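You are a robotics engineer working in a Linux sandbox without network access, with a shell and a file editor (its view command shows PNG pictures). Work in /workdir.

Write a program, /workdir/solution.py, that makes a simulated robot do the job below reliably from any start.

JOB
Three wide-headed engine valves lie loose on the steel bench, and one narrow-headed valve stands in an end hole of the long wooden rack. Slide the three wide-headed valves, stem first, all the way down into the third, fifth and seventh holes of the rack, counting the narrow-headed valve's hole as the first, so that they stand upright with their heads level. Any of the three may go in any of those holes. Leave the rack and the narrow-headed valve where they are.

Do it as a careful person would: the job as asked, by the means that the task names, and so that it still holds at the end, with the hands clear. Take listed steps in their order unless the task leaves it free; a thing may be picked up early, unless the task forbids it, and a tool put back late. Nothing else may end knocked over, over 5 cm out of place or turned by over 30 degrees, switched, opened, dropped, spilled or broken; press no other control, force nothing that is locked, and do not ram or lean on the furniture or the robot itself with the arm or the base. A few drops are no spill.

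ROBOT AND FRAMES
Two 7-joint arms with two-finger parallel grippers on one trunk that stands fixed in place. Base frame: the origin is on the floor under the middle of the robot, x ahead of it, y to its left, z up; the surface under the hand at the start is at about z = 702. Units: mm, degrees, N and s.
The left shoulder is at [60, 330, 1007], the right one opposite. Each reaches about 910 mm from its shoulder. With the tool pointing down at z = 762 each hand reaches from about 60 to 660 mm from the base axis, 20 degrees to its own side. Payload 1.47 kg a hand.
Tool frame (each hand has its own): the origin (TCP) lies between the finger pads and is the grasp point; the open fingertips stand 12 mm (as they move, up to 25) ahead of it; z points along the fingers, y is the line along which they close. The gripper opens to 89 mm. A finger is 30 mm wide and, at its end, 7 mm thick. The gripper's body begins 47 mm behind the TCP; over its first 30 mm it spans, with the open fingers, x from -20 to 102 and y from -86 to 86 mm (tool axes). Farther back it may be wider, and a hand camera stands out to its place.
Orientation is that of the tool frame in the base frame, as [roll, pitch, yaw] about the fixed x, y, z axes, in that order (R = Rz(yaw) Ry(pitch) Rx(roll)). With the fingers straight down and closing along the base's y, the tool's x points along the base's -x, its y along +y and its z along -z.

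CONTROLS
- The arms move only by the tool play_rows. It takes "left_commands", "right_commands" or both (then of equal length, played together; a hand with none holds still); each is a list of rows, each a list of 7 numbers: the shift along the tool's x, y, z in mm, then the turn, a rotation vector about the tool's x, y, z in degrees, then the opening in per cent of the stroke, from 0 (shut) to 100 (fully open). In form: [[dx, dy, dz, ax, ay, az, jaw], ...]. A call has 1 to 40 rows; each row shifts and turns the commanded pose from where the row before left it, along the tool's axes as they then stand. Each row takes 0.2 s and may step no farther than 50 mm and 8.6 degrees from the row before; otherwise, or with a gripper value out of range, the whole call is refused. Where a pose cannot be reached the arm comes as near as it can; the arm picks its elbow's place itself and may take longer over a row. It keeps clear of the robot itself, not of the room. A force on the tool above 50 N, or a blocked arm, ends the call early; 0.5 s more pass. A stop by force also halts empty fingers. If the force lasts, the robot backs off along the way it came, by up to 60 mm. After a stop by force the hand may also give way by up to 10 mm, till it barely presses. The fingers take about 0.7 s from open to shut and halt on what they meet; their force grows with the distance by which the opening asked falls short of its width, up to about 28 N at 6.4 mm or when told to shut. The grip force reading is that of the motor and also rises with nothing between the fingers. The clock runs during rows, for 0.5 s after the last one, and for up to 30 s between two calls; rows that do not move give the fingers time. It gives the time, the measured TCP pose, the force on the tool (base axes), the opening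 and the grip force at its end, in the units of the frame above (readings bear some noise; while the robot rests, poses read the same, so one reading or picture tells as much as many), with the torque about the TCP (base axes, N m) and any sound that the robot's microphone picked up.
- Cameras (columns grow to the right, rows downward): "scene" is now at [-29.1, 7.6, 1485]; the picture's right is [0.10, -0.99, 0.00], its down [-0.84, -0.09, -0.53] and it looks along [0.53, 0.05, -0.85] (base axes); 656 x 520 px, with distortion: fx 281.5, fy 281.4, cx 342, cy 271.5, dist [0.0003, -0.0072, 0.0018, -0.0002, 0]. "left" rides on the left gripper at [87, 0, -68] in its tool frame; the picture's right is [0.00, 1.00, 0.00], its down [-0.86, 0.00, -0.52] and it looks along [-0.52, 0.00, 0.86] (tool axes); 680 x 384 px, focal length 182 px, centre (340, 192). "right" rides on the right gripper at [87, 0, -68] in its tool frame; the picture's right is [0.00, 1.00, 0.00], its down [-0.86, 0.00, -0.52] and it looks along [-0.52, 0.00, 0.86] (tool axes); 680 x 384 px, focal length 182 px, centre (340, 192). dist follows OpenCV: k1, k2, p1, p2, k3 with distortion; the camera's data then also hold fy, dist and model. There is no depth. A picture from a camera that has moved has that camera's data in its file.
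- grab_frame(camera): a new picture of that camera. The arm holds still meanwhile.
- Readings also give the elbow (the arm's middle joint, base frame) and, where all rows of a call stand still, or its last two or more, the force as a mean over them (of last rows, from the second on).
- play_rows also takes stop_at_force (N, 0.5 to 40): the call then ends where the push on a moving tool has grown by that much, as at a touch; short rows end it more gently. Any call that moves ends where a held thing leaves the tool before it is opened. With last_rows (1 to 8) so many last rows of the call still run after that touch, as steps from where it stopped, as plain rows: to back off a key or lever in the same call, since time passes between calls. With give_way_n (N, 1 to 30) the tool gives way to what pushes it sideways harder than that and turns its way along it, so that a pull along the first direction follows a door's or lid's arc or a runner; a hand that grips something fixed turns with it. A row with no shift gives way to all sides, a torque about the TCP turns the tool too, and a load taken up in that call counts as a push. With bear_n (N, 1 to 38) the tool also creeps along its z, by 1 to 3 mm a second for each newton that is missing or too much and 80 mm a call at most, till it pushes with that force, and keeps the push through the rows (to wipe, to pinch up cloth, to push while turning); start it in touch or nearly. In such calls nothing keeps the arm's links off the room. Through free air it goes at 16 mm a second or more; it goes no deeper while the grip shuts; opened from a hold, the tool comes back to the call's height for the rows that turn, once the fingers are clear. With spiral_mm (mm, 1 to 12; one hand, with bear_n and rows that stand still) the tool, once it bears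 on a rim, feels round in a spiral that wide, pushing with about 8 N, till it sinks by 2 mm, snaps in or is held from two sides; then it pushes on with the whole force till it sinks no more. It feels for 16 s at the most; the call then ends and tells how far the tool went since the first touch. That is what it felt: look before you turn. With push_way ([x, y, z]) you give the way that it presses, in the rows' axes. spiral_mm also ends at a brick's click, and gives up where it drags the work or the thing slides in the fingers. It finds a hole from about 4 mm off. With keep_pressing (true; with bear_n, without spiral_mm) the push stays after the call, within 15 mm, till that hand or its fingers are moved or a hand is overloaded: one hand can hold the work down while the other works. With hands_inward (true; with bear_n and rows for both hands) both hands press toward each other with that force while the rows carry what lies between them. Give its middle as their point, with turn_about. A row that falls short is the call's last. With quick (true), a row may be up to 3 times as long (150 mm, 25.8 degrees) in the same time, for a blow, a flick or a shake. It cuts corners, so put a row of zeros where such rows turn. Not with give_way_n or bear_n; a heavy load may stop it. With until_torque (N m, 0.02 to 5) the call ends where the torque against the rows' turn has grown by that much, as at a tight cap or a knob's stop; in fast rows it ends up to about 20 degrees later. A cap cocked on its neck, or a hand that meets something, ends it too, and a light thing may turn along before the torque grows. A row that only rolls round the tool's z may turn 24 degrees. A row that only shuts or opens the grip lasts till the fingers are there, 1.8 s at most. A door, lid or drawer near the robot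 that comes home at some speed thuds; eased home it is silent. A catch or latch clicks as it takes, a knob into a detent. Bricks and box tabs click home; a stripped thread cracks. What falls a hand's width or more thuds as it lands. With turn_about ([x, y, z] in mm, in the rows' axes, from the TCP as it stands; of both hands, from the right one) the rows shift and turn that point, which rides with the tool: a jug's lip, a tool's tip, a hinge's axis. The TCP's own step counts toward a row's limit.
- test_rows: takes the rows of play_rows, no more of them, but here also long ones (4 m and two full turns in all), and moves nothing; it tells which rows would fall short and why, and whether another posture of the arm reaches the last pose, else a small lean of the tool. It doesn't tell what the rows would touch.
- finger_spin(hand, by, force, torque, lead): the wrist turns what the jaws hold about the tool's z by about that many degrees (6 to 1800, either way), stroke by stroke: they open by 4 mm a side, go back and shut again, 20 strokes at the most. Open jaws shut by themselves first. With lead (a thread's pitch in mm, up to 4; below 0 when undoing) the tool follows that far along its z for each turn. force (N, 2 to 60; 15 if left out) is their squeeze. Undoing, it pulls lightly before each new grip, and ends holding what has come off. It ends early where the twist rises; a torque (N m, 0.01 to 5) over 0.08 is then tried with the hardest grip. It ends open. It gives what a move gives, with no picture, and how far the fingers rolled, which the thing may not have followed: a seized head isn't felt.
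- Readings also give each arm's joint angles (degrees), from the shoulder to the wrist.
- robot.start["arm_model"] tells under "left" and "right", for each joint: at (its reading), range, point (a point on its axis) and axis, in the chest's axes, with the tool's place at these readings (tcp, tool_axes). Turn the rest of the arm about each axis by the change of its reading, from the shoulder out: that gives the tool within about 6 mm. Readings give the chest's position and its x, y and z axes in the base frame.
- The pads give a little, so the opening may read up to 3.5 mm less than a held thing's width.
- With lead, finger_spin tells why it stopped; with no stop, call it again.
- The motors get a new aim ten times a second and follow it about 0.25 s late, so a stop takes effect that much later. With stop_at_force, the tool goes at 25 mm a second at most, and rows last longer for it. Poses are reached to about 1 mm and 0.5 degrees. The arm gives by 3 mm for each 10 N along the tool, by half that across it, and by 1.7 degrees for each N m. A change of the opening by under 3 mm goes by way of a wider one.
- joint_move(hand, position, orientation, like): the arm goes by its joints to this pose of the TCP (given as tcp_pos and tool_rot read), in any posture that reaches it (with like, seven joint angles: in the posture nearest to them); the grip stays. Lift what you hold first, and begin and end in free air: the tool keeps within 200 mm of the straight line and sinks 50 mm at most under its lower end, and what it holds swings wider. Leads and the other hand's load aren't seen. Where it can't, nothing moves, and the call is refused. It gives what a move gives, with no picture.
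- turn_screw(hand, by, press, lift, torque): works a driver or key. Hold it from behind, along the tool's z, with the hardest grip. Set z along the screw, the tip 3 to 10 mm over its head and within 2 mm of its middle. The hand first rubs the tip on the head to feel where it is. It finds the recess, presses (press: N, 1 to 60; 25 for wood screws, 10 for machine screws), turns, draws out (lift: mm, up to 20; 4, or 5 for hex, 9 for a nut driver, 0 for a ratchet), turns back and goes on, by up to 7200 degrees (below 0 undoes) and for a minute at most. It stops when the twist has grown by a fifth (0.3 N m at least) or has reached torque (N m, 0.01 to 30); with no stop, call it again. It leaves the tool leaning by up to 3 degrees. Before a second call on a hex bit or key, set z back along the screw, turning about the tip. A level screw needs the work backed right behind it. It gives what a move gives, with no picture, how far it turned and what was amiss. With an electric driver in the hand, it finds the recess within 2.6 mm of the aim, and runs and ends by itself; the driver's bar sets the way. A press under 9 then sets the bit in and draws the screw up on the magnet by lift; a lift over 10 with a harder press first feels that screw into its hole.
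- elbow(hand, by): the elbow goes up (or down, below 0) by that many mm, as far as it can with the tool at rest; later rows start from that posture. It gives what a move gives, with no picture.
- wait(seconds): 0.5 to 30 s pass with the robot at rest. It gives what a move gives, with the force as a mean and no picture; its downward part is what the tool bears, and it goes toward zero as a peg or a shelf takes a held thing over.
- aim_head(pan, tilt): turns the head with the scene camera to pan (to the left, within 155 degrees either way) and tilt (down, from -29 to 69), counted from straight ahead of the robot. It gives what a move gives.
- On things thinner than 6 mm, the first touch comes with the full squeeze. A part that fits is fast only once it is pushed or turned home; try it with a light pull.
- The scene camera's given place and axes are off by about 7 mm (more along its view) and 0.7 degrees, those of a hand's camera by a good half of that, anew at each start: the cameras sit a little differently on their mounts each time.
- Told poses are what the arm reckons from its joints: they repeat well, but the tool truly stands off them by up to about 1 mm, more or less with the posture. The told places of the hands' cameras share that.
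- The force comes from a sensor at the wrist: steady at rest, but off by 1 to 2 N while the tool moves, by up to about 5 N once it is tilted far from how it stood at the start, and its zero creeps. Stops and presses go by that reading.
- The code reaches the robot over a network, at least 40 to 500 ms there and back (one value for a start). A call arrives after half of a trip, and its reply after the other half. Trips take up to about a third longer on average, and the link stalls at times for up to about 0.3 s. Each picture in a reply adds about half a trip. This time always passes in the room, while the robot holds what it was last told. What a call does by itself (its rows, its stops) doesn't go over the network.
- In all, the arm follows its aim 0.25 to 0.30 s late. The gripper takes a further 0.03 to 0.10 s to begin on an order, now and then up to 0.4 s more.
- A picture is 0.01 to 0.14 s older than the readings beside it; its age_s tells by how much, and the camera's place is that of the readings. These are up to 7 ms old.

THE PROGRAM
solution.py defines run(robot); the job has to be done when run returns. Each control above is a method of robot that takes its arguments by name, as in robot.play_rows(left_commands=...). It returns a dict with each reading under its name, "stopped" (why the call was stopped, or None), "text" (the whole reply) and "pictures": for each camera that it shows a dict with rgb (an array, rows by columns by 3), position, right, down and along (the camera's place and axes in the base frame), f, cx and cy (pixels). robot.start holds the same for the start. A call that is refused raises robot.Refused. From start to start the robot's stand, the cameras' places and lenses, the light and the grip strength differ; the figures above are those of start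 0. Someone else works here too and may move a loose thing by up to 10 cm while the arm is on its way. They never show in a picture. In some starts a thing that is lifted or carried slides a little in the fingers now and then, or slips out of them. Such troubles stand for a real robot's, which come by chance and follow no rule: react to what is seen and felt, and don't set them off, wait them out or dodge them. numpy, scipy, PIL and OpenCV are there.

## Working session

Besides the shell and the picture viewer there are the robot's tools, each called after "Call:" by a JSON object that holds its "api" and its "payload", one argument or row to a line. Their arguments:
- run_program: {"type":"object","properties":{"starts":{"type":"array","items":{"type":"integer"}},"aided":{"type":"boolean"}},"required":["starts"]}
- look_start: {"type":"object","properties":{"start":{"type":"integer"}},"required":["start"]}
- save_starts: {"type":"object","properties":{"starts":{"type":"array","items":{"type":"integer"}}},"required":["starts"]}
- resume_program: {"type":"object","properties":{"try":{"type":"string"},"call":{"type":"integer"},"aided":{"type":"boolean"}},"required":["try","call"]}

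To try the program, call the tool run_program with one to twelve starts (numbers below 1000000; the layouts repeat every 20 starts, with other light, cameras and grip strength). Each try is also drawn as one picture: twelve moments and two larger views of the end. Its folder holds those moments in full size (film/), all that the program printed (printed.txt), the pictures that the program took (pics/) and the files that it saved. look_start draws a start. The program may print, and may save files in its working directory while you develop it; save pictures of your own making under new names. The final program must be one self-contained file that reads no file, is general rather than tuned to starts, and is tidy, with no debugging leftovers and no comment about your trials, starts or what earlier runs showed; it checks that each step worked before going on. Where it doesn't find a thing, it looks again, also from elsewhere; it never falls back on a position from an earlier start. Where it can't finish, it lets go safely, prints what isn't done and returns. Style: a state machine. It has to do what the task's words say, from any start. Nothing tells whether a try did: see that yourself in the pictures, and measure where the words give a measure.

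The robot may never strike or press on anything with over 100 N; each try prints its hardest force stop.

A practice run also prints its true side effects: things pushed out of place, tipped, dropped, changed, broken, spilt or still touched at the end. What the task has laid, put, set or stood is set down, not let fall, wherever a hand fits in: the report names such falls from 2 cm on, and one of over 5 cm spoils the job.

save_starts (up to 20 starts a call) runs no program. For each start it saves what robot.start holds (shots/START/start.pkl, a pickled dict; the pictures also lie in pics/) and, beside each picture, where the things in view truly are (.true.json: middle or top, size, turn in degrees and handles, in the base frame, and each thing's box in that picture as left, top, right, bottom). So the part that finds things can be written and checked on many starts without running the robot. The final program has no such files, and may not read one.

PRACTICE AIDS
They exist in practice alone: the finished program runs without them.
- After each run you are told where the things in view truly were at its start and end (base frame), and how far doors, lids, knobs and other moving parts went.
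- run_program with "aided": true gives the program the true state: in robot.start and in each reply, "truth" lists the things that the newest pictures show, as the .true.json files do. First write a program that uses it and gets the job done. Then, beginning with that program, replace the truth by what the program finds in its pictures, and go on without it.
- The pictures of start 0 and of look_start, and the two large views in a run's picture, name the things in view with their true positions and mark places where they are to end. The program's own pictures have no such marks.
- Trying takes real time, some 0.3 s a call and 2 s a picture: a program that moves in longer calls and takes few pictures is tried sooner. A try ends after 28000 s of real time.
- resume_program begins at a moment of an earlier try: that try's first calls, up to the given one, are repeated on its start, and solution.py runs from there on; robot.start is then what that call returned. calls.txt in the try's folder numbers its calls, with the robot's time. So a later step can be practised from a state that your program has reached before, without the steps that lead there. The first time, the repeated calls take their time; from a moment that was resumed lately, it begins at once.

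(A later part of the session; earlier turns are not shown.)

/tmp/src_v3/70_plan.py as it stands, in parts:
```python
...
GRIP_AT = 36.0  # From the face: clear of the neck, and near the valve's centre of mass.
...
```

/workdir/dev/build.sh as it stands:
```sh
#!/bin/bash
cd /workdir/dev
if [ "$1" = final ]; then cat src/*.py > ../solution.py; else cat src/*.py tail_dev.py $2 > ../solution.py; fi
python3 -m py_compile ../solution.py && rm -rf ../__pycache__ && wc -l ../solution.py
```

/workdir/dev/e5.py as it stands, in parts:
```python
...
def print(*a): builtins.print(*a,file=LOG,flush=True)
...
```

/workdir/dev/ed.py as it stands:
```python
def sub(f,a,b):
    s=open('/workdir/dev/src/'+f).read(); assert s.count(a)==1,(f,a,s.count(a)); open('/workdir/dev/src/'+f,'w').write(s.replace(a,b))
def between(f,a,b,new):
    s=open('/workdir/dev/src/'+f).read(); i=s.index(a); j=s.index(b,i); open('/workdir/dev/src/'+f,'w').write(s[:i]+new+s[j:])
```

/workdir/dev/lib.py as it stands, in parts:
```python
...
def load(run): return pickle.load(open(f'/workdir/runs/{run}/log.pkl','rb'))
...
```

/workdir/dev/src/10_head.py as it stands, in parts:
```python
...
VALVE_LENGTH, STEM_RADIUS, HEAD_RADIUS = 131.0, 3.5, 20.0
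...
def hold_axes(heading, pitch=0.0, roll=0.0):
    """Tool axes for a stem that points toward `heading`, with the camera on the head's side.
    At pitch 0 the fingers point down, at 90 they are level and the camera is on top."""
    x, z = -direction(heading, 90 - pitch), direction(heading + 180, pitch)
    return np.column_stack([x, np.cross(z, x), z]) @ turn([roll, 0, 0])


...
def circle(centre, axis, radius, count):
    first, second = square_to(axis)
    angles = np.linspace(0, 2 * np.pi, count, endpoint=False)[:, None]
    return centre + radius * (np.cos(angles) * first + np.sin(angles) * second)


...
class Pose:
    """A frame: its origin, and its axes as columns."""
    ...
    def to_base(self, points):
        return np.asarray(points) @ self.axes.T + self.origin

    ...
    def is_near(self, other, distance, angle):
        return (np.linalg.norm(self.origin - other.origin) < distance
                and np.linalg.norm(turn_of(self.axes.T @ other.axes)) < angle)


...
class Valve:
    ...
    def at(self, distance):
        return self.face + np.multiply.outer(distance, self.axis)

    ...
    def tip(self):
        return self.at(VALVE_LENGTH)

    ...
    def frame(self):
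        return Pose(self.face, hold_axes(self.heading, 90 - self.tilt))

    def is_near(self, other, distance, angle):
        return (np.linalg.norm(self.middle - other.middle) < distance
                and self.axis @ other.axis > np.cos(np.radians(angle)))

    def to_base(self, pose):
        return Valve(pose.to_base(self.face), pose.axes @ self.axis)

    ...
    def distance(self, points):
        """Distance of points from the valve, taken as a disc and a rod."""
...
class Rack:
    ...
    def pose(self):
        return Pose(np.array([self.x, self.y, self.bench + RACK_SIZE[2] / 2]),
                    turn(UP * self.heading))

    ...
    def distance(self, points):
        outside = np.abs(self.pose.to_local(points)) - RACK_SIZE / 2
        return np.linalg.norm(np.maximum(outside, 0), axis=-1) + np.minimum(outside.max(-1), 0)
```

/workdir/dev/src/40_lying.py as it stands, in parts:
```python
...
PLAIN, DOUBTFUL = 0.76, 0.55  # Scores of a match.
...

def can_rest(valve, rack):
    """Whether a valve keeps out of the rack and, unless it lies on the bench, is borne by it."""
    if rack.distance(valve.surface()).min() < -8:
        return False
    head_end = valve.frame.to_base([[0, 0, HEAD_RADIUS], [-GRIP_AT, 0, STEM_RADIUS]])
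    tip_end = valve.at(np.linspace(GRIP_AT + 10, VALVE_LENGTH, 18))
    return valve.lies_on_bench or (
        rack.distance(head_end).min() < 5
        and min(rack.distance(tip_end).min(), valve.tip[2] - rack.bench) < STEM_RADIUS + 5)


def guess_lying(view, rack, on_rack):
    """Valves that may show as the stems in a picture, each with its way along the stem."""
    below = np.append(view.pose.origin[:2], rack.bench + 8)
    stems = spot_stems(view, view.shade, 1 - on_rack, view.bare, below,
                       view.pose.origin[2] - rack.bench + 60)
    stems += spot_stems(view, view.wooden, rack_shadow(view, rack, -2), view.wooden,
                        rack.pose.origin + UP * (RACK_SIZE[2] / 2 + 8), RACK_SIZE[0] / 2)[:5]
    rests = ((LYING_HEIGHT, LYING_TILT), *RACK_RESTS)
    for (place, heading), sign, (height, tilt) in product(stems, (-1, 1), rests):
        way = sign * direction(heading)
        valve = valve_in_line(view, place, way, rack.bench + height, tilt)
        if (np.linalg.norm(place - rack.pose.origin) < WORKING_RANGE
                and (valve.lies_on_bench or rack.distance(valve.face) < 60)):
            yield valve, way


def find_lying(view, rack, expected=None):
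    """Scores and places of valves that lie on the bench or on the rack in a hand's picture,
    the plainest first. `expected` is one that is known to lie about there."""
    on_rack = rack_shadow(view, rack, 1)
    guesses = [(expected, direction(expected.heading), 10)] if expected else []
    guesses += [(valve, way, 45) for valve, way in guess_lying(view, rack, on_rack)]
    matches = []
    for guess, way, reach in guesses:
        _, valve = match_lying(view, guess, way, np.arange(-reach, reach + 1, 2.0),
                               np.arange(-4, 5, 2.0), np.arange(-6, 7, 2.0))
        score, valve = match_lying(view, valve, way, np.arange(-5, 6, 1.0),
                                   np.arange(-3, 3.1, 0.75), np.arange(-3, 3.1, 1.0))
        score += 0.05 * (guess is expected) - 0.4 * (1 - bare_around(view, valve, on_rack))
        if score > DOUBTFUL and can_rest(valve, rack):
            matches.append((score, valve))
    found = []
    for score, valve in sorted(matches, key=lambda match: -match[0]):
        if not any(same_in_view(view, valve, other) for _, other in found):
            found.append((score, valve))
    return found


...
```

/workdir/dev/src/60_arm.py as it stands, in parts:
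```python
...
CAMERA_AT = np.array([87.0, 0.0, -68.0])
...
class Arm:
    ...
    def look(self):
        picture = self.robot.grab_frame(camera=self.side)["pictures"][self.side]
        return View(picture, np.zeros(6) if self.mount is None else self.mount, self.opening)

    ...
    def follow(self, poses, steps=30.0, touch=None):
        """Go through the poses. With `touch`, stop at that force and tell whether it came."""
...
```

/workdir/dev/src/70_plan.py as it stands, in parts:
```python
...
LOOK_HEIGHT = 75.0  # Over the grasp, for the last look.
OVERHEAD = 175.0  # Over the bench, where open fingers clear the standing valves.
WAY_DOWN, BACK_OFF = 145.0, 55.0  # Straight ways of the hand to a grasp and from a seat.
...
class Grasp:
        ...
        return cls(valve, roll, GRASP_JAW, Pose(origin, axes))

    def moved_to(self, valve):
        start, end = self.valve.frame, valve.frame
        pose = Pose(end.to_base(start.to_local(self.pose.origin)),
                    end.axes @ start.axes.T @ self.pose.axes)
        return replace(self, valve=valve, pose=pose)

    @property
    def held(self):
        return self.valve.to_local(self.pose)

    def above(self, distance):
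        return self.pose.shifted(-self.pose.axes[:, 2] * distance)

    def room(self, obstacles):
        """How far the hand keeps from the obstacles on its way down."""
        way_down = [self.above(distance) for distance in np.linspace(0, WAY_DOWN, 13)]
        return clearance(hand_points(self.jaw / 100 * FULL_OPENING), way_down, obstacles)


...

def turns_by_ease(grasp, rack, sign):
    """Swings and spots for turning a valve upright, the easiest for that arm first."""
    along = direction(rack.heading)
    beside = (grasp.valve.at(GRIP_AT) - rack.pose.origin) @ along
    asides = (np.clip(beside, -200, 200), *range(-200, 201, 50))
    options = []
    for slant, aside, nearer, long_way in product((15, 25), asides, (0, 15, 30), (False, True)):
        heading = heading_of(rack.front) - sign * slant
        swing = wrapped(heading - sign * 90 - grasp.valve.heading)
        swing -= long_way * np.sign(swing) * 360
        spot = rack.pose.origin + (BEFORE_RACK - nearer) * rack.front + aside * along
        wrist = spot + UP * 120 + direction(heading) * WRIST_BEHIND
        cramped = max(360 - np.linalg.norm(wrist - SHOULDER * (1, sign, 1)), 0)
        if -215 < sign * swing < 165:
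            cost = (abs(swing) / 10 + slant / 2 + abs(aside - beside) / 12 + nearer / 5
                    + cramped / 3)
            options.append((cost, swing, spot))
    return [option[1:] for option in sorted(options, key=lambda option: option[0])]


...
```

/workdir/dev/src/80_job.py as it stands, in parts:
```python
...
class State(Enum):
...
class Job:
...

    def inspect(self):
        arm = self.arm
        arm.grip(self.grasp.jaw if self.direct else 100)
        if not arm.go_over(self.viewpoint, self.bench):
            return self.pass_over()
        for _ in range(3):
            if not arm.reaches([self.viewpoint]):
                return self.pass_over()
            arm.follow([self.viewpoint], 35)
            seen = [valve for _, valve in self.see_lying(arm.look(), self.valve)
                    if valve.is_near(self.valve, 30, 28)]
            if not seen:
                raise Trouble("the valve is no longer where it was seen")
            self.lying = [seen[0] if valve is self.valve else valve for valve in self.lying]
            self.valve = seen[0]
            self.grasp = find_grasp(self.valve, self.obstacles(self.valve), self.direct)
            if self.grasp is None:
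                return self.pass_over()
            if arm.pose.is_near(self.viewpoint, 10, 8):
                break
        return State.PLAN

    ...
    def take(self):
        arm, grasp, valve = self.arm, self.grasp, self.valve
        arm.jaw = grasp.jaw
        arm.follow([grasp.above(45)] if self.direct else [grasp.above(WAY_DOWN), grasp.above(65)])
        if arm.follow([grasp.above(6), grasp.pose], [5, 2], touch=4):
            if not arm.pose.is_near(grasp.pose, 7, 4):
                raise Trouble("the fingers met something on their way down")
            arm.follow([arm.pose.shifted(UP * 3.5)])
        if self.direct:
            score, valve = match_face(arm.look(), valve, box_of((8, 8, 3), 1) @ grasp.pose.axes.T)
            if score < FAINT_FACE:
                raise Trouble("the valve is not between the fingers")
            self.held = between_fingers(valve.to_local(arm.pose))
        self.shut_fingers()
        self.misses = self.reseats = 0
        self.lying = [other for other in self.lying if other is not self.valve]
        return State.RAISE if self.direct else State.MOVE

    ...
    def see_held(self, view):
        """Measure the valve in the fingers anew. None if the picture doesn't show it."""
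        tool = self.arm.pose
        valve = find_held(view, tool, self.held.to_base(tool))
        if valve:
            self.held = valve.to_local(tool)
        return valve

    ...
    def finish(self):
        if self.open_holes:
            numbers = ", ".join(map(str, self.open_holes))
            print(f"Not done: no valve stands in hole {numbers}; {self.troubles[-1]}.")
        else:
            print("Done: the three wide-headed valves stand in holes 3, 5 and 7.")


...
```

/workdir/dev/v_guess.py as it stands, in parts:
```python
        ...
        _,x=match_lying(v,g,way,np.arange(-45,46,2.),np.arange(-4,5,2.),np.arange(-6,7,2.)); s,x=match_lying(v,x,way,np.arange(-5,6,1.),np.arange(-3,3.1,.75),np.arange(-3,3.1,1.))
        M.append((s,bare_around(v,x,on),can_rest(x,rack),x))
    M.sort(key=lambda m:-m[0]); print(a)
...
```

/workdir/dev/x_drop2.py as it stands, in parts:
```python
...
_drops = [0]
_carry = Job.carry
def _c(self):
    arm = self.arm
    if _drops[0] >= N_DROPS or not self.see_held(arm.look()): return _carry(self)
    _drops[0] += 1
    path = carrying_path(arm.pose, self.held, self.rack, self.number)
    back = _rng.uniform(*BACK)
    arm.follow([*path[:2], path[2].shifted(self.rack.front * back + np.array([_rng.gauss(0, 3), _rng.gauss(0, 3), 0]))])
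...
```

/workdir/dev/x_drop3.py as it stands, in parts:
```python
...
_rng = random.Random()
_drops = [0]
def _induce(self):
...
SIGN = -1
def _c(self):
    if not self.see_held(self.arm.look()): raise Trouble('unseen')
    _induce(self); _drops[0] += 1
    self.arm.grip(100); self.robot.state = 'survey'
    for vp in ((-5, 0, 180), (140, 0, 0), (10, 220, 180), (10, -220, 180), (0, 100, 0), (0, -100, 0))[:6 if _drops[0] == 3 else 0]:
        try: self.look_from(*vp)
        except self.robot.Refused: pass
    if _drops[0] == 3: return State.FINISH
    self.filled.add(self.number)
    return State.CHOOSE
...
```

View /tmp/o.png

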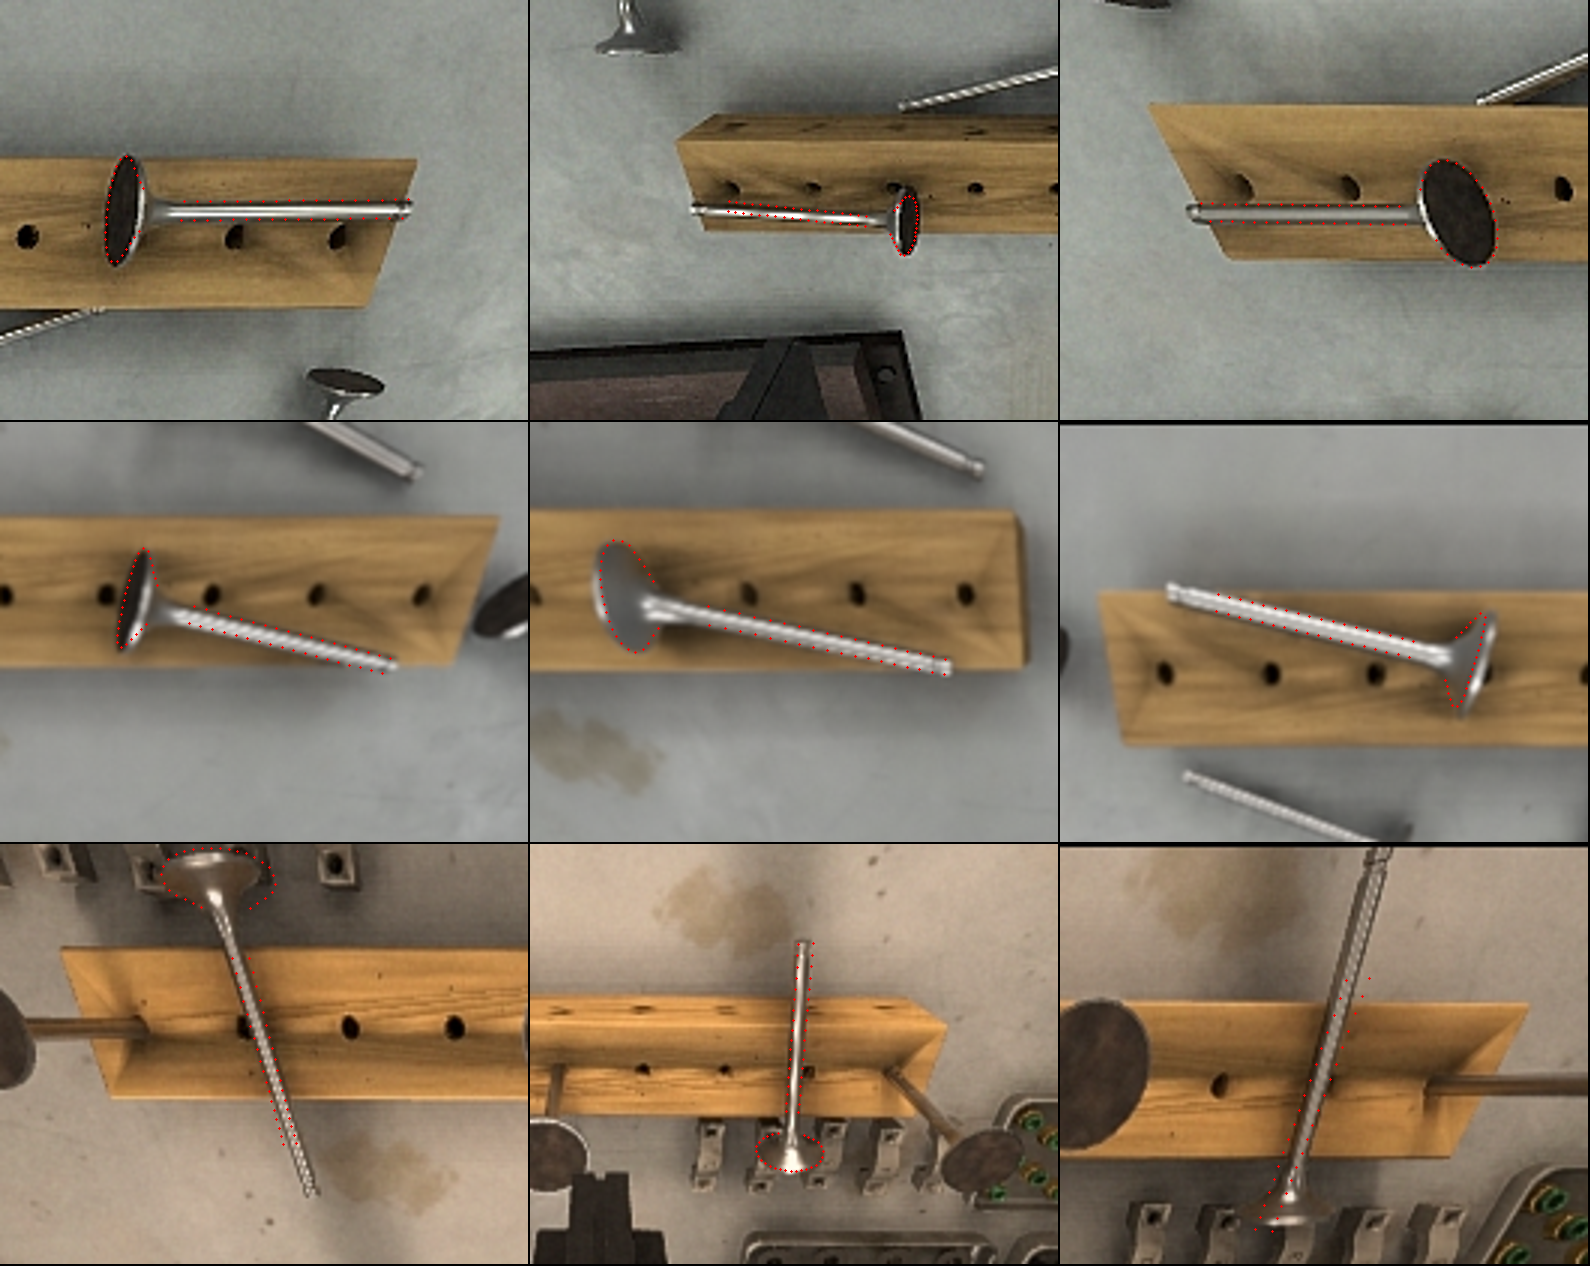

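```bash
cd /workdir/dev; python3 - <<'E'
exec(open('/workdir/dev/ed.py').read())
between('40_lying.py','def can_rest','def guess_lying','''def unrest(valve, rack):
    """By how far a valve sinks into the rack, or hovers over what should bear either end."""
    rim = rack.distance(circle(valve.at(1.5), valve.axis, HEAD_RADIUS, 24))
    stem = rack.distance(valve.at(np.arange(GRIP_AT - 20, VALVE_LENGTH + 1, 5))) - STEM_RADIUS
    sunk = -min(rim.min(), stem.min())
    if valve.lies_on_bench:
        return sunk
    under_head = rack.distance(valve.frame.to_base([0, 0, HEAD_RADIUS]))
    return max(sunk, min(under_head, stem[:4].min()),
               min(stem[5:].min(), valve.tip[2] - STEM_RADIUS - rack.bench))


''')
sub('40_lying.py','''        if score > DOUBTFUL and can_rest(valve, rack):
''','''        score -= 0.03 * max(unrest(valve, rack) - 3, 0)
        if score > DOUBTFUL:
''')
between('80_job.py','''    @property
    def viewpoint''','    def inspect','''    @property
    def viewpoint(self):
        """The tool pose for a close look at the chosen valve."""
        if self.direct:
            return self.grasp.above(LOOK_HEIGHT)
        return overhead_of(self.valve, self.rack, self.standing)

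''')
sub('70_plan.py','def turns_by_ease','''def overhead_of(valve, rack, standing):
    """A tool pose over a valve from which the standing ones hide least of it. Its face is
    in sight if it can be."""
    def free_sight(pose):
        lines = np.linspace(pose.to_base(CAMERA_AT), valve.at(np.linspace(0, VALVE_LENGTH, 8)), 40)
        return min(HEAD_RADIUS / 2, *(other.distance(lines).min() for other in standing))

    origin = np.append(valve.at(GRIP_AT)[:2], rack.bench + OVERHEAD)
    return max((Pose(origin, hold_axes(valve.heading + swing))
                for swing in (0, 45, -45, 90, -90, 180)), key=free_sight)


def turns_by_ease''')
sub('80_job.py','''        arm.follow([grasp.above(45)] if self.direct else [grasp.above(WAY_DOWN), grasp.above(65)])
        if arm.follow([grasp.above(6), grasp.pose], [5, 2], touch=4):
            if not arm.pose.is_near(grasp.pose, 7, 4):''','''        arm.follow([grasp.above(45 if self.direct else WAY_DOWN)])
        if arm.follow([grasp.above(6), grasp.pose], [5, 2], touch=4):
            if not arm.pose.is_near(grasp.pose, 7 if valve.lies_on_bench else 12, 4):''')
sub('80_job.py','''            print(f"Not done: no valve stands in hole {numbers}; {self.troubles[-1]}.")''','''            print(f"Not done: no valve stands in hole {numbers}.", *self.troubles[-1:])''')
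s=open('v_guess.py').read().replace('can_rest(x,rack)','round(unrest(x,rack))'); open('v_guess.py','w').write(s)
E
python3 t_loose.py 020,021_start0,022_start10,022_start13 > /tmp/l1.txt; head -2 /tmp/l1.txt; grep -E "t90|764|738|FALSE" /tmp/l1.txt | cut -c1-230 | head -60
```

```text
Counter({'hit': 86, 'false': 36, 'hidden': 25, 'weak': 12, 'MISS': 6, 'FALSE': 1}) time 3.165627398531915
err [1.82 3.78 7.26]
Counter({'hit': 86, 'false': 36, 'hidden': 25, 'weak': 12, 'MISS': 6, 'FALSE': 1}) time 3.165627398531915
020_start105 45 s [ 486   -4 1034] | weak [469 107 756] t90 s0.68
020_start105 48 s [ 471  216 1034] | weak [469 107 756] t90 s0.71
020_start105 49 s [ 482 -104 1034] | weak [469 107 756] t90 s0.63
021_start0 20 s [ 485  -52 1034] | hit [420  80 738] t60 s0.89 as t60 e2
021_start0 21 i [525 126 944] | MISS [420  80 738] t60
021_start0 23 s [ 342  -52 1034] | hit [420  80 738] t60 s0.79 as t60 e1
021_start0 24 s [ 471 -272 1034] | hit [420  80 738] t60 s0.83 as t60 e5
021_start0 25 s [ 470  168 1034] | MISS [420  80 738] t60 ; false [437  85 754] t75 s0.75
021_start0 26 s [ 481 -152 1034] | weak [420  80 738] t60 s0.70
021_start0 27 s [ 481   48 1034] | hit [420  80 738] t60 s0.85 as t60 e3
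021_start0 31 s [ 485  -53 1034] | hit [420  80 738] t60 s0.88 as t60 e2 ; hit [ 404 -190  738] t60 s0.96 as t60 e3
021_start0 32 s [ 341  -52 1034] | weak [420  80 738] t60 s0.76 ; hit [ 404 -190  738] t60 s0.86 as t60 e2
021_start0 33 s [ 469  167 1034] | MISS [420  80 738] t60 ; hit [ 404 -190  738] t60 s0.89 as t60 e4 ; false [438  85 745] t68 s0.72
021_start0 34 s [ 470 -273 1035] | hit [420  80 738] t60 s0.80 as t60 e7 ; hit [ 404 -190  738] t60 s0.99 as t60 e1
021_start0 35 s [ 480   48 1035] | hit [420  80 738] t60 s0.83 as t60 e4 ; false [ 402 -217  713] t83 s0.70
022_start10 16 s [ 519  268 1035] | MISS [478  38 714] t83 ; FALSE [267 244 714] t83 s0.81 ; false [264 429 714] t83 s0.70
022_start10 24 s [ 530  148 1035] | false [525 -76 764] t83 s0.64
022_start10 25 s [ 531  -52 1035] | weak [540 -78 764] t83 s0.71
022_start13 19 s [ 340   -3 1035] | weak [465 -98 764] t83 s0.70
022_start13 23 s [ 480 -103 1034] | weak [465 -98 764] t83 s0.69
```

```bash
cd /workdir/dev; python3 - <<'E'
s=open('x_drop3.py').read()
s=s[:s.index('def _c(self)')]+'''_carry = Job.carry
def _c(self):
    if _drops[0] >= 4 or (_drops[0] >= 1 and len(self.open_holes) > 1 and _rng.random() < 0.5) or not self.see_held(self.arm.look()): return _carry(self)
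    _induce(self); _drops[0] += 1
    return State.SURVEY
Job.carry = _c
'''
open('x_drop4.py','w').write(s)
E
./build.sh dev x_drop4.py
```

```text
1695 ../solution.py
```

Call:
{"api": "run_program", "payload": {
  "starts": [3,10,11,12,13],
  "aided": true
}}

```text
start 3: the program ran to its end; ended at 926 s after 417 calls; force stops 0; side effects: none; picture: runs/023_start3/film.png
truly, at the start (base frame, mm): inlet valve middle [354.0, 67.0, 714.0], turned -64.0 degrees; rack hole 3 top [480.0, 20.0, 710.0], turned 180.0 degrees; inlet valve middle [354.0, -53.0, 714.0], turned -64.0 degrees; rack hole 5 top [480.0, -76.0, 710.0], turned 180.0 degrees; inlet valve middle [354.0, -173.0, 714.0], turned -64.0 degrees; rack hole 7 top [480.0, -172.0, 710.0], turned 180.0 degrees; exhaust valve middle [480.0, 116.0, 775.0], turned 180.0 degrees; cam bearing cap middle [563.0, 109.0, 713.0], turned 179.0 degrees; cam bearing cap middle [567.0, 67.0, 713.0], turned 179.0 degrees; cam bearing cap middle [568.0, 151.0, 713.0], turned -179.0 degrees; cam bearing cap middle [565.0, 25.0, 713.0], turned 180.0 degrees; cam bearing cap middle [565.0, 193.0, 713.0], turned -178.0 degrees; valve stem seal middle [534.0, 246.0, 712.0], turned 180.0 degrees; wooden valve rack middle [480.0, -52.0, 727.0], turned 180.0 degrees; valve stem seal middle [565.0, 246.0, 712.0], turned 180.0 degrees; spring retainer middle [670.0, 92.0, 710.0], turned 180.0 degrees
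truly, at the end (base frame, mm): inlet valve middle [480.0, 20.0, 775.0], turned 179.0 degrees; rack hole 3 top [480.0, 20.0, 710.0], turned 180.0 degrees; inlet valve middle [480.0, -76.0, 775.0], turned 91.0 degrees; rack hole 5 top [480.0, -76.0, 710.0], turned 180.0 degrees; inlet valve middle [483.0, -175.0, 776.0], turned 147.0 degrees; rack hole 7 top [480.0, -172.0, 710.0], turned 180.0 degrees; exhaust valve middle [480.0, 116.0, 775.0], turned 180.0 degrees; wooden valve rack middle [480.0, -52.0, 727.0], turned 180.0 degrees; cam bearing cap middle [565.0, 25.0, 713.0], turned 180.0 degrees; cam bearing cap middle [567.0, 67.0, 713.0], turned 179.0 degrees; cam bearing cap middle [563.0, 109.0, 713.0], turned 179.0 degrees; cam bearing cap middle [568.0, 151.0, 713.0], turned -179.0 degrees; cam bearing cap middle [565.0, 193.0, 713.0], turned -178.0 degrees; wire hook middle [560.0, -625.0, 704.0], turned -155.0 degrees; spring retainer middle [670.0, 92.0, 710.0], turned 180.0 degrees; cream rag middle [752.0, -221.0, 838.0], its own corners [[763.0, -170.0, 820.0], [694.0, -195.0, 843.0], [739.0, -261.0, 815.0], [801.0, -225.0, 834.0]], 53% lying open
truly, parts that move: fourth valve guide slides from 0 (shut) to 1 (open) mm: 0 at the start, 0 to 0 on the way, 0 at the end; fifth valve guide slides from 0 (shut) to 1 (open) mm: 0 at the start, 0 to 0 on the way, 0 at the end; third valve guide slides from 0 (shut) to 1 (open) mm: 0 at the start, 0 to 0 on the way, 0 at the end; sixth valve guide slides from 0 (shut) to 1 (open) mm: 0 at the start, 0 to 0 on the way, 0 at the end; second valve guide slides from 0 (shut) to 1 (open) mm: 0 at the start, 0 to 0 on the way, 0 at the end
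Done: the three wide-headed valves stand in holes 3, 5 and 7.

start 10: the program ran to its end; ended at 743 s after 347 calls; force stops 0; side effects: none; picture: runs/023_start10/film.png
truly, at the start (base frame, mm): inlet valve middle [404.0, 167.0, 714.0], turned -64.0 degrees; rack hole 3 top [530.0, 120.0, 710.0], turned 180.0 degrees; inlet valve middle [404.0, 47.0, 714.0], turned -64.0 degrees; rack hole 5 top [530.0, 24.0, 710.0], turned 180.0 degrees; inlet valve middle [404.0, -73.0, 714.0], turned -64.0 degrees; rack hole 7 top [530.0, -72.0, 710.0], turned 180.0 degrees; exhaust valve middle [530.0, 216.0, 775.0], turned 180.0 degrees; cam bearing cap middle [613.0, 209.0, 713.0], turned 179.0 degrees; cam bearing cap middle [618.0, 251.0, 713.0], turned -179.0 degrees; cam bearing cap middle [617.0, 167.0, 713.0], turned 179.0 degrees; wooden valve rack middle [530.0, 48.0, 727.0], turned 180.0 degrees; cam bearing cap middle [616.0, 293.0, 713.0], turned -178.0 degrees; cam bearing cap middle [615.0, 125.0, 713.0], turned 180.0 degrees; valve stem seal middle [584.0, 346.0, 712.0], turned 180.0 degrees; valve stem seal middle [615.0, 346.0, 712.0], turned 180.0 degrees; valve stem seal middle [599.0, 370.0, 712.0], turned 180.0 degrees
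truly, at the end (base frame, mm): inlet valve middle [643.0, 215.0, 725.0], turned 14.0 degrees; rack hole 3 top [530.0, 120.0, 710.0], turned 180.0 degrees; inlet valve middle [593.0, 9.0, 738.0], turned 157.0 degrees; rack hole 5 top [530.0, 24.0, 710.0], turned 180.0 degrees; inlet valve middle [530.0, -73.0, 775.0], turned -147.0 degrees; rack hole 7 top [530.0, -72.0, 710.0], turned 180.0 degrees; cream rag middle [802.0, -121.0, 838.0], its own corners [[813.0, -70.0, 820.0], [744.0, -95.0, 843.0], [789.0, -161.0, 815.0], [851.0, -125.0, 834.0]], 53% lying open; wooden valve rack middle [530.0, 48.0, 727.0], turned 180.0 degrees; third valve guide middle [837.0, -218.0, 839.0], slid to 0.0 (shut 0.0, open 1.0); cam bearing cap middle [613.0, 124.0, 713.0], turned 179.0 degrees; exhaust valve middle [530.0, 216.0, 775.0], turned 180.0 degrees; cam bearing cap middle [617.0, 167.0, 713.0], turned -180.0 degrees; fourth valve guide middle [843.0, -266.0, 839.0], slid to 0.0 (shut 0.0, open 1.0); cam bearing cap middle [613.0, 209.0, 713.0], turned 179.0 degrees; spring retainer middle [720.0, 192.0, 710.0], turned 180.0 degrees; fifth valve guide middle [848.0, -315.0, 839.0], slid to 0.0 (shut 0.0, open 1.0)
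truly, parts that move: third valve guide slides from 0 (shut) to 1 (open) mm: 0 at the start, 0 to 0 on the way, 0 at the end; fourth valve guide slides from 0 (shut) to 1 (open) mm: 0 at the start, 0 to 0 on the way, 0 at the end; second valve guide slides from 0 (shut) to 1 (open) mm: 0 at the start, 0 to 0 on the way, 0 at the end; fifth valve guide slides from 0 (shut) to 1 (open) mm: 0 at the start, 0 to 0 on the way, 0 at the end
Not done: no valve stands in hole 3, 5. no loose valve was found that a hand can take

start 11: the program ran to its end; ended at 446 s after 200 calls; force stops 0; side effects: valve on the floor; picture: runs/023_start11/film.png
truly, at the start (base frame, mm): inlet valve middle [354.0, 117.0, 714.0], turned -64.0 degrees; rack hole 3 top [480.0, 70.0, 710.0], turned 180.0 degrees; inlet valve middle [354.0, -3.0, 714.0], turned -64.0 degrees; rack hole 5 top [480.0, -26.0, 710.0], turned 180.0 degrees; inlet valve middle [354.0, -123.0, 714.0], turned -64.0 degrees; rack hole 7 top [480.0, -122.0, 710.0], turned 180.0 degrees; exhaust valve middle [480.0, 166.0, 775.0], turned 180.0 degrees; cam bearing cap middle [568.0, 201.0, 713.0], turned -179.0 degrees; cam bearing cap middle [566.0, 243.0, 713.0], turned -178.0 degrees; cam bearing cap middle [563.0, 159.0, 713.0], turned 179.0 degrees; spring retainer middle [668.0, 187.0, 710.0], turned 180.0 degrees; spring retainer middle [669.0, 239.0, 710.0], turned 180.0 degrees; valve stem seal middle [596.0, 296.0, 712.0], turned 180.0 degrees; valve stem seal middle [565.0, 296.0, 712.0], turned 180.0 degrees; cam bearing cap middle [567.0, 117.0, 713.0], turned 179.0 degrees; spring retainer middle [670.0, 142.0, 710.0], turned 180.0 degrees
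truly, at the end (base frame, mm): inlet valve middle [482.0, 69.0, 775.0], turned 178.0 degrees; rack hole 3 top [480.0, 70.0, 710.0], turned 180.0 degrees; inlet valve middle [171.0, -379.0, 12.0], turned -68.0 degrees; rack hole 5 top [480.0, -26.0, 710.0], turned 180.0 degrees; inlet valve middle [480.0, -124.0, 775.0], turned 147.0 degrees; rack hole 7 top [480.0, -122.0, 710.0], turned 180.0 degrees; cream rag middle [752.0, -171.0, 838.0], its own corners [[763.0, -120.0, 820.0], [694.0, -145.0, 843.0], [739.0, -211.0, 815.0], [801.0, -175.0, 834.0]], 53% lying open; wooden valve rack middle [480.0, -2.0, 727.0], turned 180.0 degrees; cam bearing cap middle [565.0, 75.0, 713.0], turned 180.0 degrees; exhaust valve middle [480.0, 166.0, 775.0], turned 180.0 degrees; cam bearing cap middle [567.0, 117.0, 713.0], turned 179.0 degrees; fourth valve guide middle [793.0, -316.0, 839.0], slid to 0.0 (shut 0.0, open 1.0); cam bearing cap middle [563.0, 159.0, 713.0], turned 179.0 degrees; spring retainer middle [670.0, 142.0, 710.0], turned 180.0 degrees; fifth valve guide middle [798.0, -365.0, 839.0], slid to 0.0 (shut 0.0, open 1.0); cylinder head middle [804.0, -335.0, 806.0], turned -174.0 degrees
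truly, parts that move: third valve guide slides from 0 (shut) to 1 (open) mm: 0 at the start, 0 to 0 on the way, 0 at the end; fourth valve guide slides from 0 (shut) to 1 (open) mm: 0 at the start, 0 to 0 on the way, 0 at the end; sixth valve guide slides from 0 (shut) to 1 (open) mm: 0 at the start, 0 to 0 on the way, 0 at the end; second valve guide slides from 0 (shut) to 1 (open) mm: 0 at the start, 0 to 0 on the way, 0 at the end; fifth valve guide slides from 0 (shut) to 1 (open) mm: 0 at the start, 0 to 0 on the way, 0 at the end
Not done: no valve stands in hole 5. no loose valve was found that a hand can take

start 12: the program ran to its end; ended at 815 s after 337 calls; force stops 0; side effects: valve on the floor; picture: runs/023_start12/film.png
truly, at the start (base frame, mm): inlet valve middle [404.0, 167.0, 714.0], turned -64.0 degrees; rack hole 3 top [530.0, 120.0, 710.0], turned 180.0 degrees; inlet valve middle [404.0, 47.0, 714.0], turned -64.0 degrees; rack hole 5 top [530.0, 24.0, 710.0], turned 180.0 degrees; inlet valve middle [404.0, -73.0, 714.0], turned -64.0 degrees; rack hole 7 top [530.0, -72.0, 710.0], turned 180.0 degrees; exhaust valve middle [530.0, 216.0, 775.0], turned 180.0 degrees; cream rag middle [802.0, -121.0, 838.0], its own corners [[813.0, -70.0, 820.0], [744.0, -95.0, 843.0], [789.0, -161.0, 815.0], [851.0, -125.0, 834.0]], 53% lying open; third valve guide middle [837.0, -218.0, 839.0], slid to 0.0 (shut 0.0, open 1.0); fourth valve guide middle [843.0, -266.0, 839.0], slid to 0.0 (shut 0.0, open 1.0); second valve guide middle [832.0, -169.0, 839.0], slid to 0.0 (shut 0.0, open 1.0); valve stem seal middle [584.0, 346.0, 712.0], turned 180.0 degrees; valve stem seal middle [599.0, 370.0, 712.0], turned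 180.0 degrees; valve stem seal middle [615.0, 346.0, 712.0], turned 180.0 degrees; valve stem seal middle [584.0, 394.0, 712.0], turned 180.0 degrees; cam bearing cap middle [616.0, 293.0, 713.0], turned -178.0 degrees
truly, at the end (base frame, mm): inlet valve middle [531.0, 120.0, 775.0], turned 179.0 degrees; rack hole 3 top [530.0, 120.0, 710.0], turned 180.0 degrees; inlet valve middle [531.0, 24.0, 775.0], turned 123.0 degrees; rack hole 5 top [530.0, 24.0, 710.0], turned 180.0 degrees; inlet valve middle [103.0, -218.0, 50.0], turned 6.0 degrees; rack hole 7 top [530.0, -72.0, 710.0], turned 180.0 degrees; cream rag middle [802.0, -121.0, 838.0], its own corners [[813.0, -70.0, 820.0], [744.0, -95.0, 843.0], [789.0, -161.0, 815.0], [851.0, -125.0, 834.0]], 53% lying open; wooden valve rack middle [530.0, 48.0, 727.0], turned 180.0 degrees; second valve guide middle [832.0, -169.0, 839.0], slid to 0.0 (shut 0.0, open 1.0); cam bearing cap middle [615.0, 125.0, 713.0], turned 180.0 degrees; exhaust valve middle [530.0, 216.0, 775.0], turned 180.0 degrees; cam bearing cap middle [617.0, 167.0, 713.0], turned 179.0 degrees; fourth valve guide middle [843.0, -266.0, 839.0], slid to 0.0 (shut 0.0, open 1.0); cam bearing cap middle [613.0, 209.0, 713.0], turned 179.0 degrees; spring retainer middle [720.0, 192.0, 710.0], turned 180.0 degrees; fifth valve guide middle [848.0, -315.0, 839.0], slid to 0.0 (shut 0.0, open 1.0)
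truly, parts that move: third valve guide slides from 0 (shut) to 1 (open) mm: 0 at the start, 0 to 0 on the way, 0 at the end; fourth valve guide slides from 0 (shut) to 1 (open) mm: 0 at the start, 0 to 0 on the way, 0 at the end; second valve guide slides from 0 (shut) to 1 (open) mm: 0 at the start, 0 to 0 on the way, 0 at the end; fifth valve guide slides from 0 (shut) to 1 (open) mm: 0 at the start, 0 to 0 on the way, 0 at the end; sixth valve guide slides from 0 (shut) to 1 (open) mm: 0 at the start, 0 to 0 on the way, 0 at the end
Not done: no valve stands in hole 7. no loose valve was found that a hand can take

start 13: the program ran to its end; ended at 1544 s after 595 calls; force stops 0; side effects: cam cap tipped; cam cap was pushed out of place; picture: runs/023_start13/film.png
truly, at the start (base frame, mm): inlet valve middle [354.0, 117.0, 714.0], turned -64.0 degrees; rack hole 3 top [480.0, 70.0, 710.0], turned 180.0 degrees; inlet valve middle [354.0, -3.0, 714.0], turned -64.0 degrees; rack hole 5 top [480.0, -26.0, 710.0], turned 180.0 degrees; inlet valve middle [354.0, -123.0, 714.0], turned -64.0 degrees; rack hole 7 top [480.0, -122.0, 710.0], turned 180.0 degrees; cream rag middle [752.0, -171.0, 838.0], its own corners [[763.0, -120.0, 820.0], [694.0, -145.0, 843.0], [739.0, -211.0, 815.0], [801.0, -175.0, 834.0]], 53% lying open; second valve guide middle [782.0, -219.0, 839.0], slid to 0.0 (shut 0.0, open 1.0); third valve guide middle [787.0, -268.0, 839.0], slid to 0.0 (shut 0.0, open 1.0); fourth valve guide middle [793.0, -316.0, 839.0], slid to 0.0 (shut 0.0, open 1.0); exhaust valve middle [480.0, 166.0, 775.0], turned 180.0 degrees; fifth valve guide middle [798.0, -365.0, 839.0], slid to 0.0 (shut 0.0, open 1.0); cylinder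 head middle [804.0, -335.0, 806.0], turned -174.0 degrees; sixth valve guide middle [803.0, -414.0, 839.0], slid to 0.0 (shut 0.0, open 1.0); seventh valve guide middle [808.0, -462.0, 839.0], slid to 0.0 (shut 0.0, open 1.0); cam bearing cap middle [568.0, 201.0, 713.0], turned -179.0 degrees
truly, at the end (base frame, mm): inlet valve middle [481.0, 71.0, 775.0], turned -29.0 degrees; rack hole 3 top [480.0, 70.0, 710.0], turned 180.0 degrees; inlet valve middle [433.0, 132.0, 748.0], turned 140.0 degrees; rack hole 5 top [480.0, -26.0, 710.0], turned 180.0 degrees; inlet valve middle [480.0, -123.0, 775.0], turned -33.0 degrees; rack hole 7 top [480.0, -122.0, 710.0], turned 180.0 degrees; exhaust valve middle [481.0, 166.0, 775.0], turned 180.0 degrees; cam bearing cap middle [563.0, 159.0, 713.0], turned 179.0 degrees; cam bearing cap middle [567.0, 117.0, 713.0], turned 179.0 degrees; cam bearing cap middle [568.0, 201.0, 713.0], turned -179.0 degrees; cam bearing cap middle [565.0, 88.0, 710.0], turned 176.0 degrees; wooden valve rack middle [480.0, -2.0, 727.0], turned 180.0 degrees; cam bearing cap middle [566.0, 243.0, 713.0], turned -178.0 degrees; valve stem seal middle [534.0, 296.0, 712.0], turned 180.0 degrees; valve stem seal middle [565.0, 296.0, 712.0], turned 180.0 degrees; valve stem seal middle [549.0, 320.0, 712.0], turned 180.0 degrees
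truly, parts that move: second valve guide slides from 0 (shut) to 1 (open) mm: 0 at the start, 0 to 0 on the way, 0 at the end; third valve guide slides from 0 (shut) to 1 (open) mm: 0 at the start, 0 to 0 on the way, 0 at the end; fourth valve guide slides from 0 (shut) to 1 (open) mm: 0 at the start, 0 to 0 on the way, 0 at the end; fifth valve guide slides from 0 (shut) to 1 (open) mm: 0 at the start, 0 to 0 on the way, 0 at the end; sixth valve guide slides from 0 (shut) to 1 (open) mm: 0 at the start, 0 to 0 on the way, 0 at the end; seventh valve guide slides from 0 (shut) to 1 (open) mm: 0 at the start, 0 to 0 on the way, 0 at the end
Not done: no valve stands in hole 5. no loose valve was found that a hand can take
```

```bash
cd /workdir/runs; cat > ../dev/story.py <<'E'
import sys,re,pickle,glob
for d in sorted(glob.glob(f'/workdir/runs/{sys.argv[1]}*')):
    L=pickle.load(open(d+'/log.pkl','rb')); print('==',d[14:]); lines=open(d+'/log.txt').read().split('\n'); last=None
    for i,l in enumerate(lines):
        o=None
        if 'INDUCED' in l or 'slipped' in l:
            m=next((re.search(r'survey>\w+ p(\d+)',x) for x in lines[i:] if 'survey>' in x),None)
            vs=[(*[int(c) for c in t['centre']],t['tilt']) for t in L[int(m[1])]['reply'].get('truth',[]) if t['name']=='inlet valve' and not(770<t['centre'][2]<780 and t['tilt']<2)] if m else ''
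            o=(l.strip()[:18] if 'IND' in l else l[:30]+' SLIP')+f' -> {vs}'
        elif 'TROUBLE' in l: o=l[:110]
        elif 'INDIRECT' in l or ('inspect>CHOOSE' in l): o=re.sub(r'cpu\d+ |true.*','',l)[:100]
        elif re.search('plan>CHOOSE|move_into|release>|Error',l): o=re.sub(r'cpu\d+ ','',l)[:70]
        elif 'survey>' in l and len(sys.argv)>2: o=re.sub(r'cpu\d+ ','',l)[:130]
        if o: print('  ',o)
E
python3 ../dev/story.py 023
```

```text
== 023_start10
   INDUCED row 5/13 p -> [(643, 215, 725, 93), (404, 47, 714, 83), (404, -73, 714, 83)]
   INDUCED row 7/13 p -> [(643, 215, 725, 93), (593, 9, 738, 60), (404, -73, 714, 83)]
   165 inspect>PLAN p19-19 [593.2   8.8] h4 t60 INDIRECT roll 0 jaw 36.0 hole 3 
   172 plan>CHOOSE p20-19 
   219 inspect>PLAN p26-26 [591.2  10.2] h5 t60 INDIRECT roll 0 jaw 36.0 hole 7 
   224 plan>CHOOSE p27-26 
   INDUCED row 1/13 p -> [(643, 215, 725, 93), (593, 9, 738, 60), (474, 92, 714, 83)]
   289 inspect TROUBLE the valve is no longer where it was seen pics 34-34
   INDUCED row 1/13 p -> [(643, 215, 725, 93), (593, 9, 738, 60), (392, -221, 714, 83)]
   452 release>SURVEY p53-53 true [530.0, -73.0, 775.0] t0
   518 inspect>PLAN p60-60 [592.7   9.5] h5 t60 INDIRECT roll 0 jaw 36.0 hole 5 
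   526 plan>CHOOSE p61-60 
   536 inspect>PLAN p61-61 [592.4   9.1] h5 t60 INDIRECT roll 0 jaw 36.0 hole 3 
   543 plan>CHOOSE p62-61 
   543 choose TROUBLE no loose valve was found that a hand can take pics 62-61
   587 inspect>PLAN p66-66 [591.6   9.5] h5 t60 INDIRECT roll 0 jaw 36.0 hole 3 
   592 plan>CHOOSE p67-66 
   603 inspect>PLAN p67-67 [591.8  10.3] h5 t60 INDIRECT roll 0 jaw 36.0 hole 5 
   609 plan>CHOOSE p68-67 
   609 choose TROUBLE no loose valve was found that a hand can take pics 68-67
   644 inspect>PLAN p71-71 [592.3  10.6] h6 t60 INDIRECT roll 0 jaw 36.0 hole 5 
   650 plan>CHOOSE p72-71 
   659 inspect>PLAN p72-72 [592.3   8.9] h5 t60 INDIRECT roll 0 jaw 36.0 hole 3 
   666 plan>CHOOSE p73-72 
   668 inspect>CHOOSE p73-72 [263.4 297.4] h-92 t83 direct roll 0 jaw 36.0 hole 3 
   686 inspect TROUBLE the valve is no longer where it was seen pics 73-74
   743 choose TROUBLE no loose valve was found that a hand can take pics 81-80
== 023_start11
   INDUCED row 12/13  -> [(535, -40, 738, 60), (354, -3, 714, 83), (354, -123, 714, 83)]
   78 inspect>PLAN p9-9 [536.  -40.6] h-43 t60 INDIRECT roll 0 jaw 36.0 hole 3 
   118 move_into_open>SURVEY p10-9 
   170 release>SURVEY p17-17 true [482.0, 69.0, 775.0] t0
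   246 release>SURVEY p28-28 true [480.0, -124.0, 775.0] t0
   INDUCED row 3/13 p -> [(171, -379, 12, 83)]
   332 choose TROUBLE no loose valve was found that a hand can take pics 39-38
   388 choose TROUBLE no loose valve was found that a hand can take pics 45-44
   446 choose TROUBLE no loose valve was found that a hand can take pics 51-50
== 023_start12
   INDUCED row 7/13 p -> [(625, -35, 714, 83), (404, 47, 714, 83), (404, -73, 714, 83)]
   145 release>SURVEY p18-18 true [530.0, 120.0, 775.0] t0
   196 plan>CHOOSE p24-23 
   INDUCED row 2/13 p -> [(625, -35, 714, 83), (485, -103, 714, 83)]
   248 inspect>PLAN p29-29 [ 485.4 -102. ] h-81 t83 INDIRECT HEAD roll -15 jaw 36.0 hole 5 
   279 move_into_open>SURVEY p30-29 
   310 plan>CHOOSE p33-32 
   348 release>RESEAT p39-39 true [532.0, 22.0, 776.0] t3
   371 release>SURVEY p43-43 true [531.0, 24.0, 775.0] t0
   499 plan>CHOOSE p57-56 
   522 plan>CHOOSE p58-57 
   527 inspect>PLAN p58-58 [627.8 -34.7] h-120 t83 INDIRECT roll 0 jaw 36.0 hole 7 
   580 move_into_open>SURVEY p59-58 
   INDUCED row 4/13 p -> [(103, -218, 50, 75)]
   683 choose TROUBLE no loose valve was found that a hand can take pics 69-68
   750 choose TROUBLE no loose valve was found that a hand can take pics 75-74
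   815 choose TROUBLE no loose valve was found that a hand can take pics 81-80
== 023_start13
   INDUCED row 11/13  -> [(608, 45, 714, 83), (354, -3, 714, 83), (354, -123, 714, 83)]
   93 plan>CHOOSE p11-10 
   INDUCED row 5/13 p -> [(608, 45, 714, 83), (345, -90, 723, 91), (354, -123, 714, 83)]
   149 inspect>PLAN p16-16 [ 351.5 -123.4] h1 t83 INDIRECT roll 0 jaw 36.0 hole 3 
   189 move_into_open>SURVEY p17-16 
   236 inspect>PLAN p22-22 [364.3  81.6] h80 t83 INDIRECT roll 0 jaw 36.0 hole 3 
   266 move_into_open>SURVEY p23-22 
   290 inspect>PLAN p25-25 [354.  177.4] h80 t83 INDIRECT HEAD roll 0 jaw 36.0 hole 3 
   326 move_into_open>SURVEY p26-25 
   INDUCED row 6/13 p -> [(608, 45, 714, 83), (353, 57, 714, 83), (433, 132, 748, 115)]
   439 inspect TROUBLE the valve is no longer where it was seen pics 37-37
   555 release>SURVEY p50-50 true [481.0, 71.0, 775.0] t0
   656 inspect TROUBLE the valve is no longer where it was seen pics 63-63
   736 plan>CHOOSE p71-70 
   755 plan>CHOOSE p72-71 
   759 inspect>PLAN p72-72 [608.6  43. ] h147 t83 INDIRECT roll 0 jaw 36.0 hole 5 
   798 move_into_open>SURVEY p73-72 
   910 release>SURVEY p85-85 true [480.0, -123.0, 775.0] t0
   989 inspect TROUBLE the valve is no longer where it was seen pics 92-92
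   1059 inspect TROUBLE the valve is no longer where it was seen pics 99-99
   1128 inspect TROUBLE the valve is no longer where it was seen pics 106-106
   1194 choose TROUBLE no loose valve was found that a hand can take pics 113-112
   1270 inspect TROUBLE the valve is no longer where it was seen pics 119-119
   1347 inspect TROUBLE the valve is no longer where it was seen pics 126-126
   1406 choose TROUBLE no loose valve was found that a hand can take pics 133-132
   1472 inspect TROUBLE the valve is no longer where it was seen pics 139-139
   1544 inspect>CHOOSE p146-146 
   1544 choose TROUBLE no loose valve was found that a hand can take pics 147-146
== 023_start3
   INDUCED row 10/13  -> [(354, 67, 714, 83), (354, -53, 714, 83), (499, -42, 760, 79)]
   93 inspect>PLAN p10-10 [497.3 -43.7] h53 t75 INDIRECT HEAD roll 0 jaw 36.0 hole 7 
   117 take TROUBLE the fingers did not shut on the valve pics 11-10
   211 release>SURVEY p22-22 true [479.0, -172.0, 775.0] t0
   264 plan>CHOOSE p29-28 
   379 release>SURVEY p44-44 true [480.0, 20.0, 775.0] t0
   442 inspect>PLAN p51-51 [500.1 -43.6] h51 t75 INDIRECT HEAD roll 0 jaw 36.0 hole 5 
   476 move_into_open>SURVEY p52-51 
   INDUCED row 10/13  -> [(636, -109, 714, 83), (483, -175, 776, 4)]
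   542 inspect>CHOOSE p58-57 [ 641.6 -141.5] h-4 t83 INDIRECT roll 0 jaw 36.0 hole 5 
   543 inspect>CHOOSE p58-57 [ 631.  -110.4] h21 t83 INDIRECT roll 0 jaw 36.0 hole 5 
   552 inspect>PLAN p58-58 [ 635.9 -109.5] h24 t83 INDIRECT roll 0 jaw 36.0 hole 5 
   592 move_into_open>SURVEY p59-58 
   INDUCED row 12/13  -> [(550, -36, 714, 83), (483, -175, 776, 4)]
   665 plan>CHOOSE p66-65 
   686 plan>CHOOSE p67-66 
   691 inspect>PLAN p67-67 [550.2 -37.6] h110 t83 INDIRECT roll 0 jaw 24 hole 5 
   728 move_into_open>SURVEY p68-67 
   INDUCED row 8/13 p -> [(644, -97, 714, 83), (483, -175, 776, 4)]
   798 inspect>CHOOSE p74-73 [642.5 -97.1] h-7 t83 direct roll 0 jaw 36.0 hole 5 
   814 plan>CHOOSE p75-74 
   819 inspect>PLAN p75-75 [643.5 -94.7] h-8 t83 INDIRECT roll 0 jaw 36.0 hole 5 
   863 move_into_open>SURVEY p76-75 
   922 release>SURVEY p83-83 true [480.0, -76.0, 775.0] t0
```

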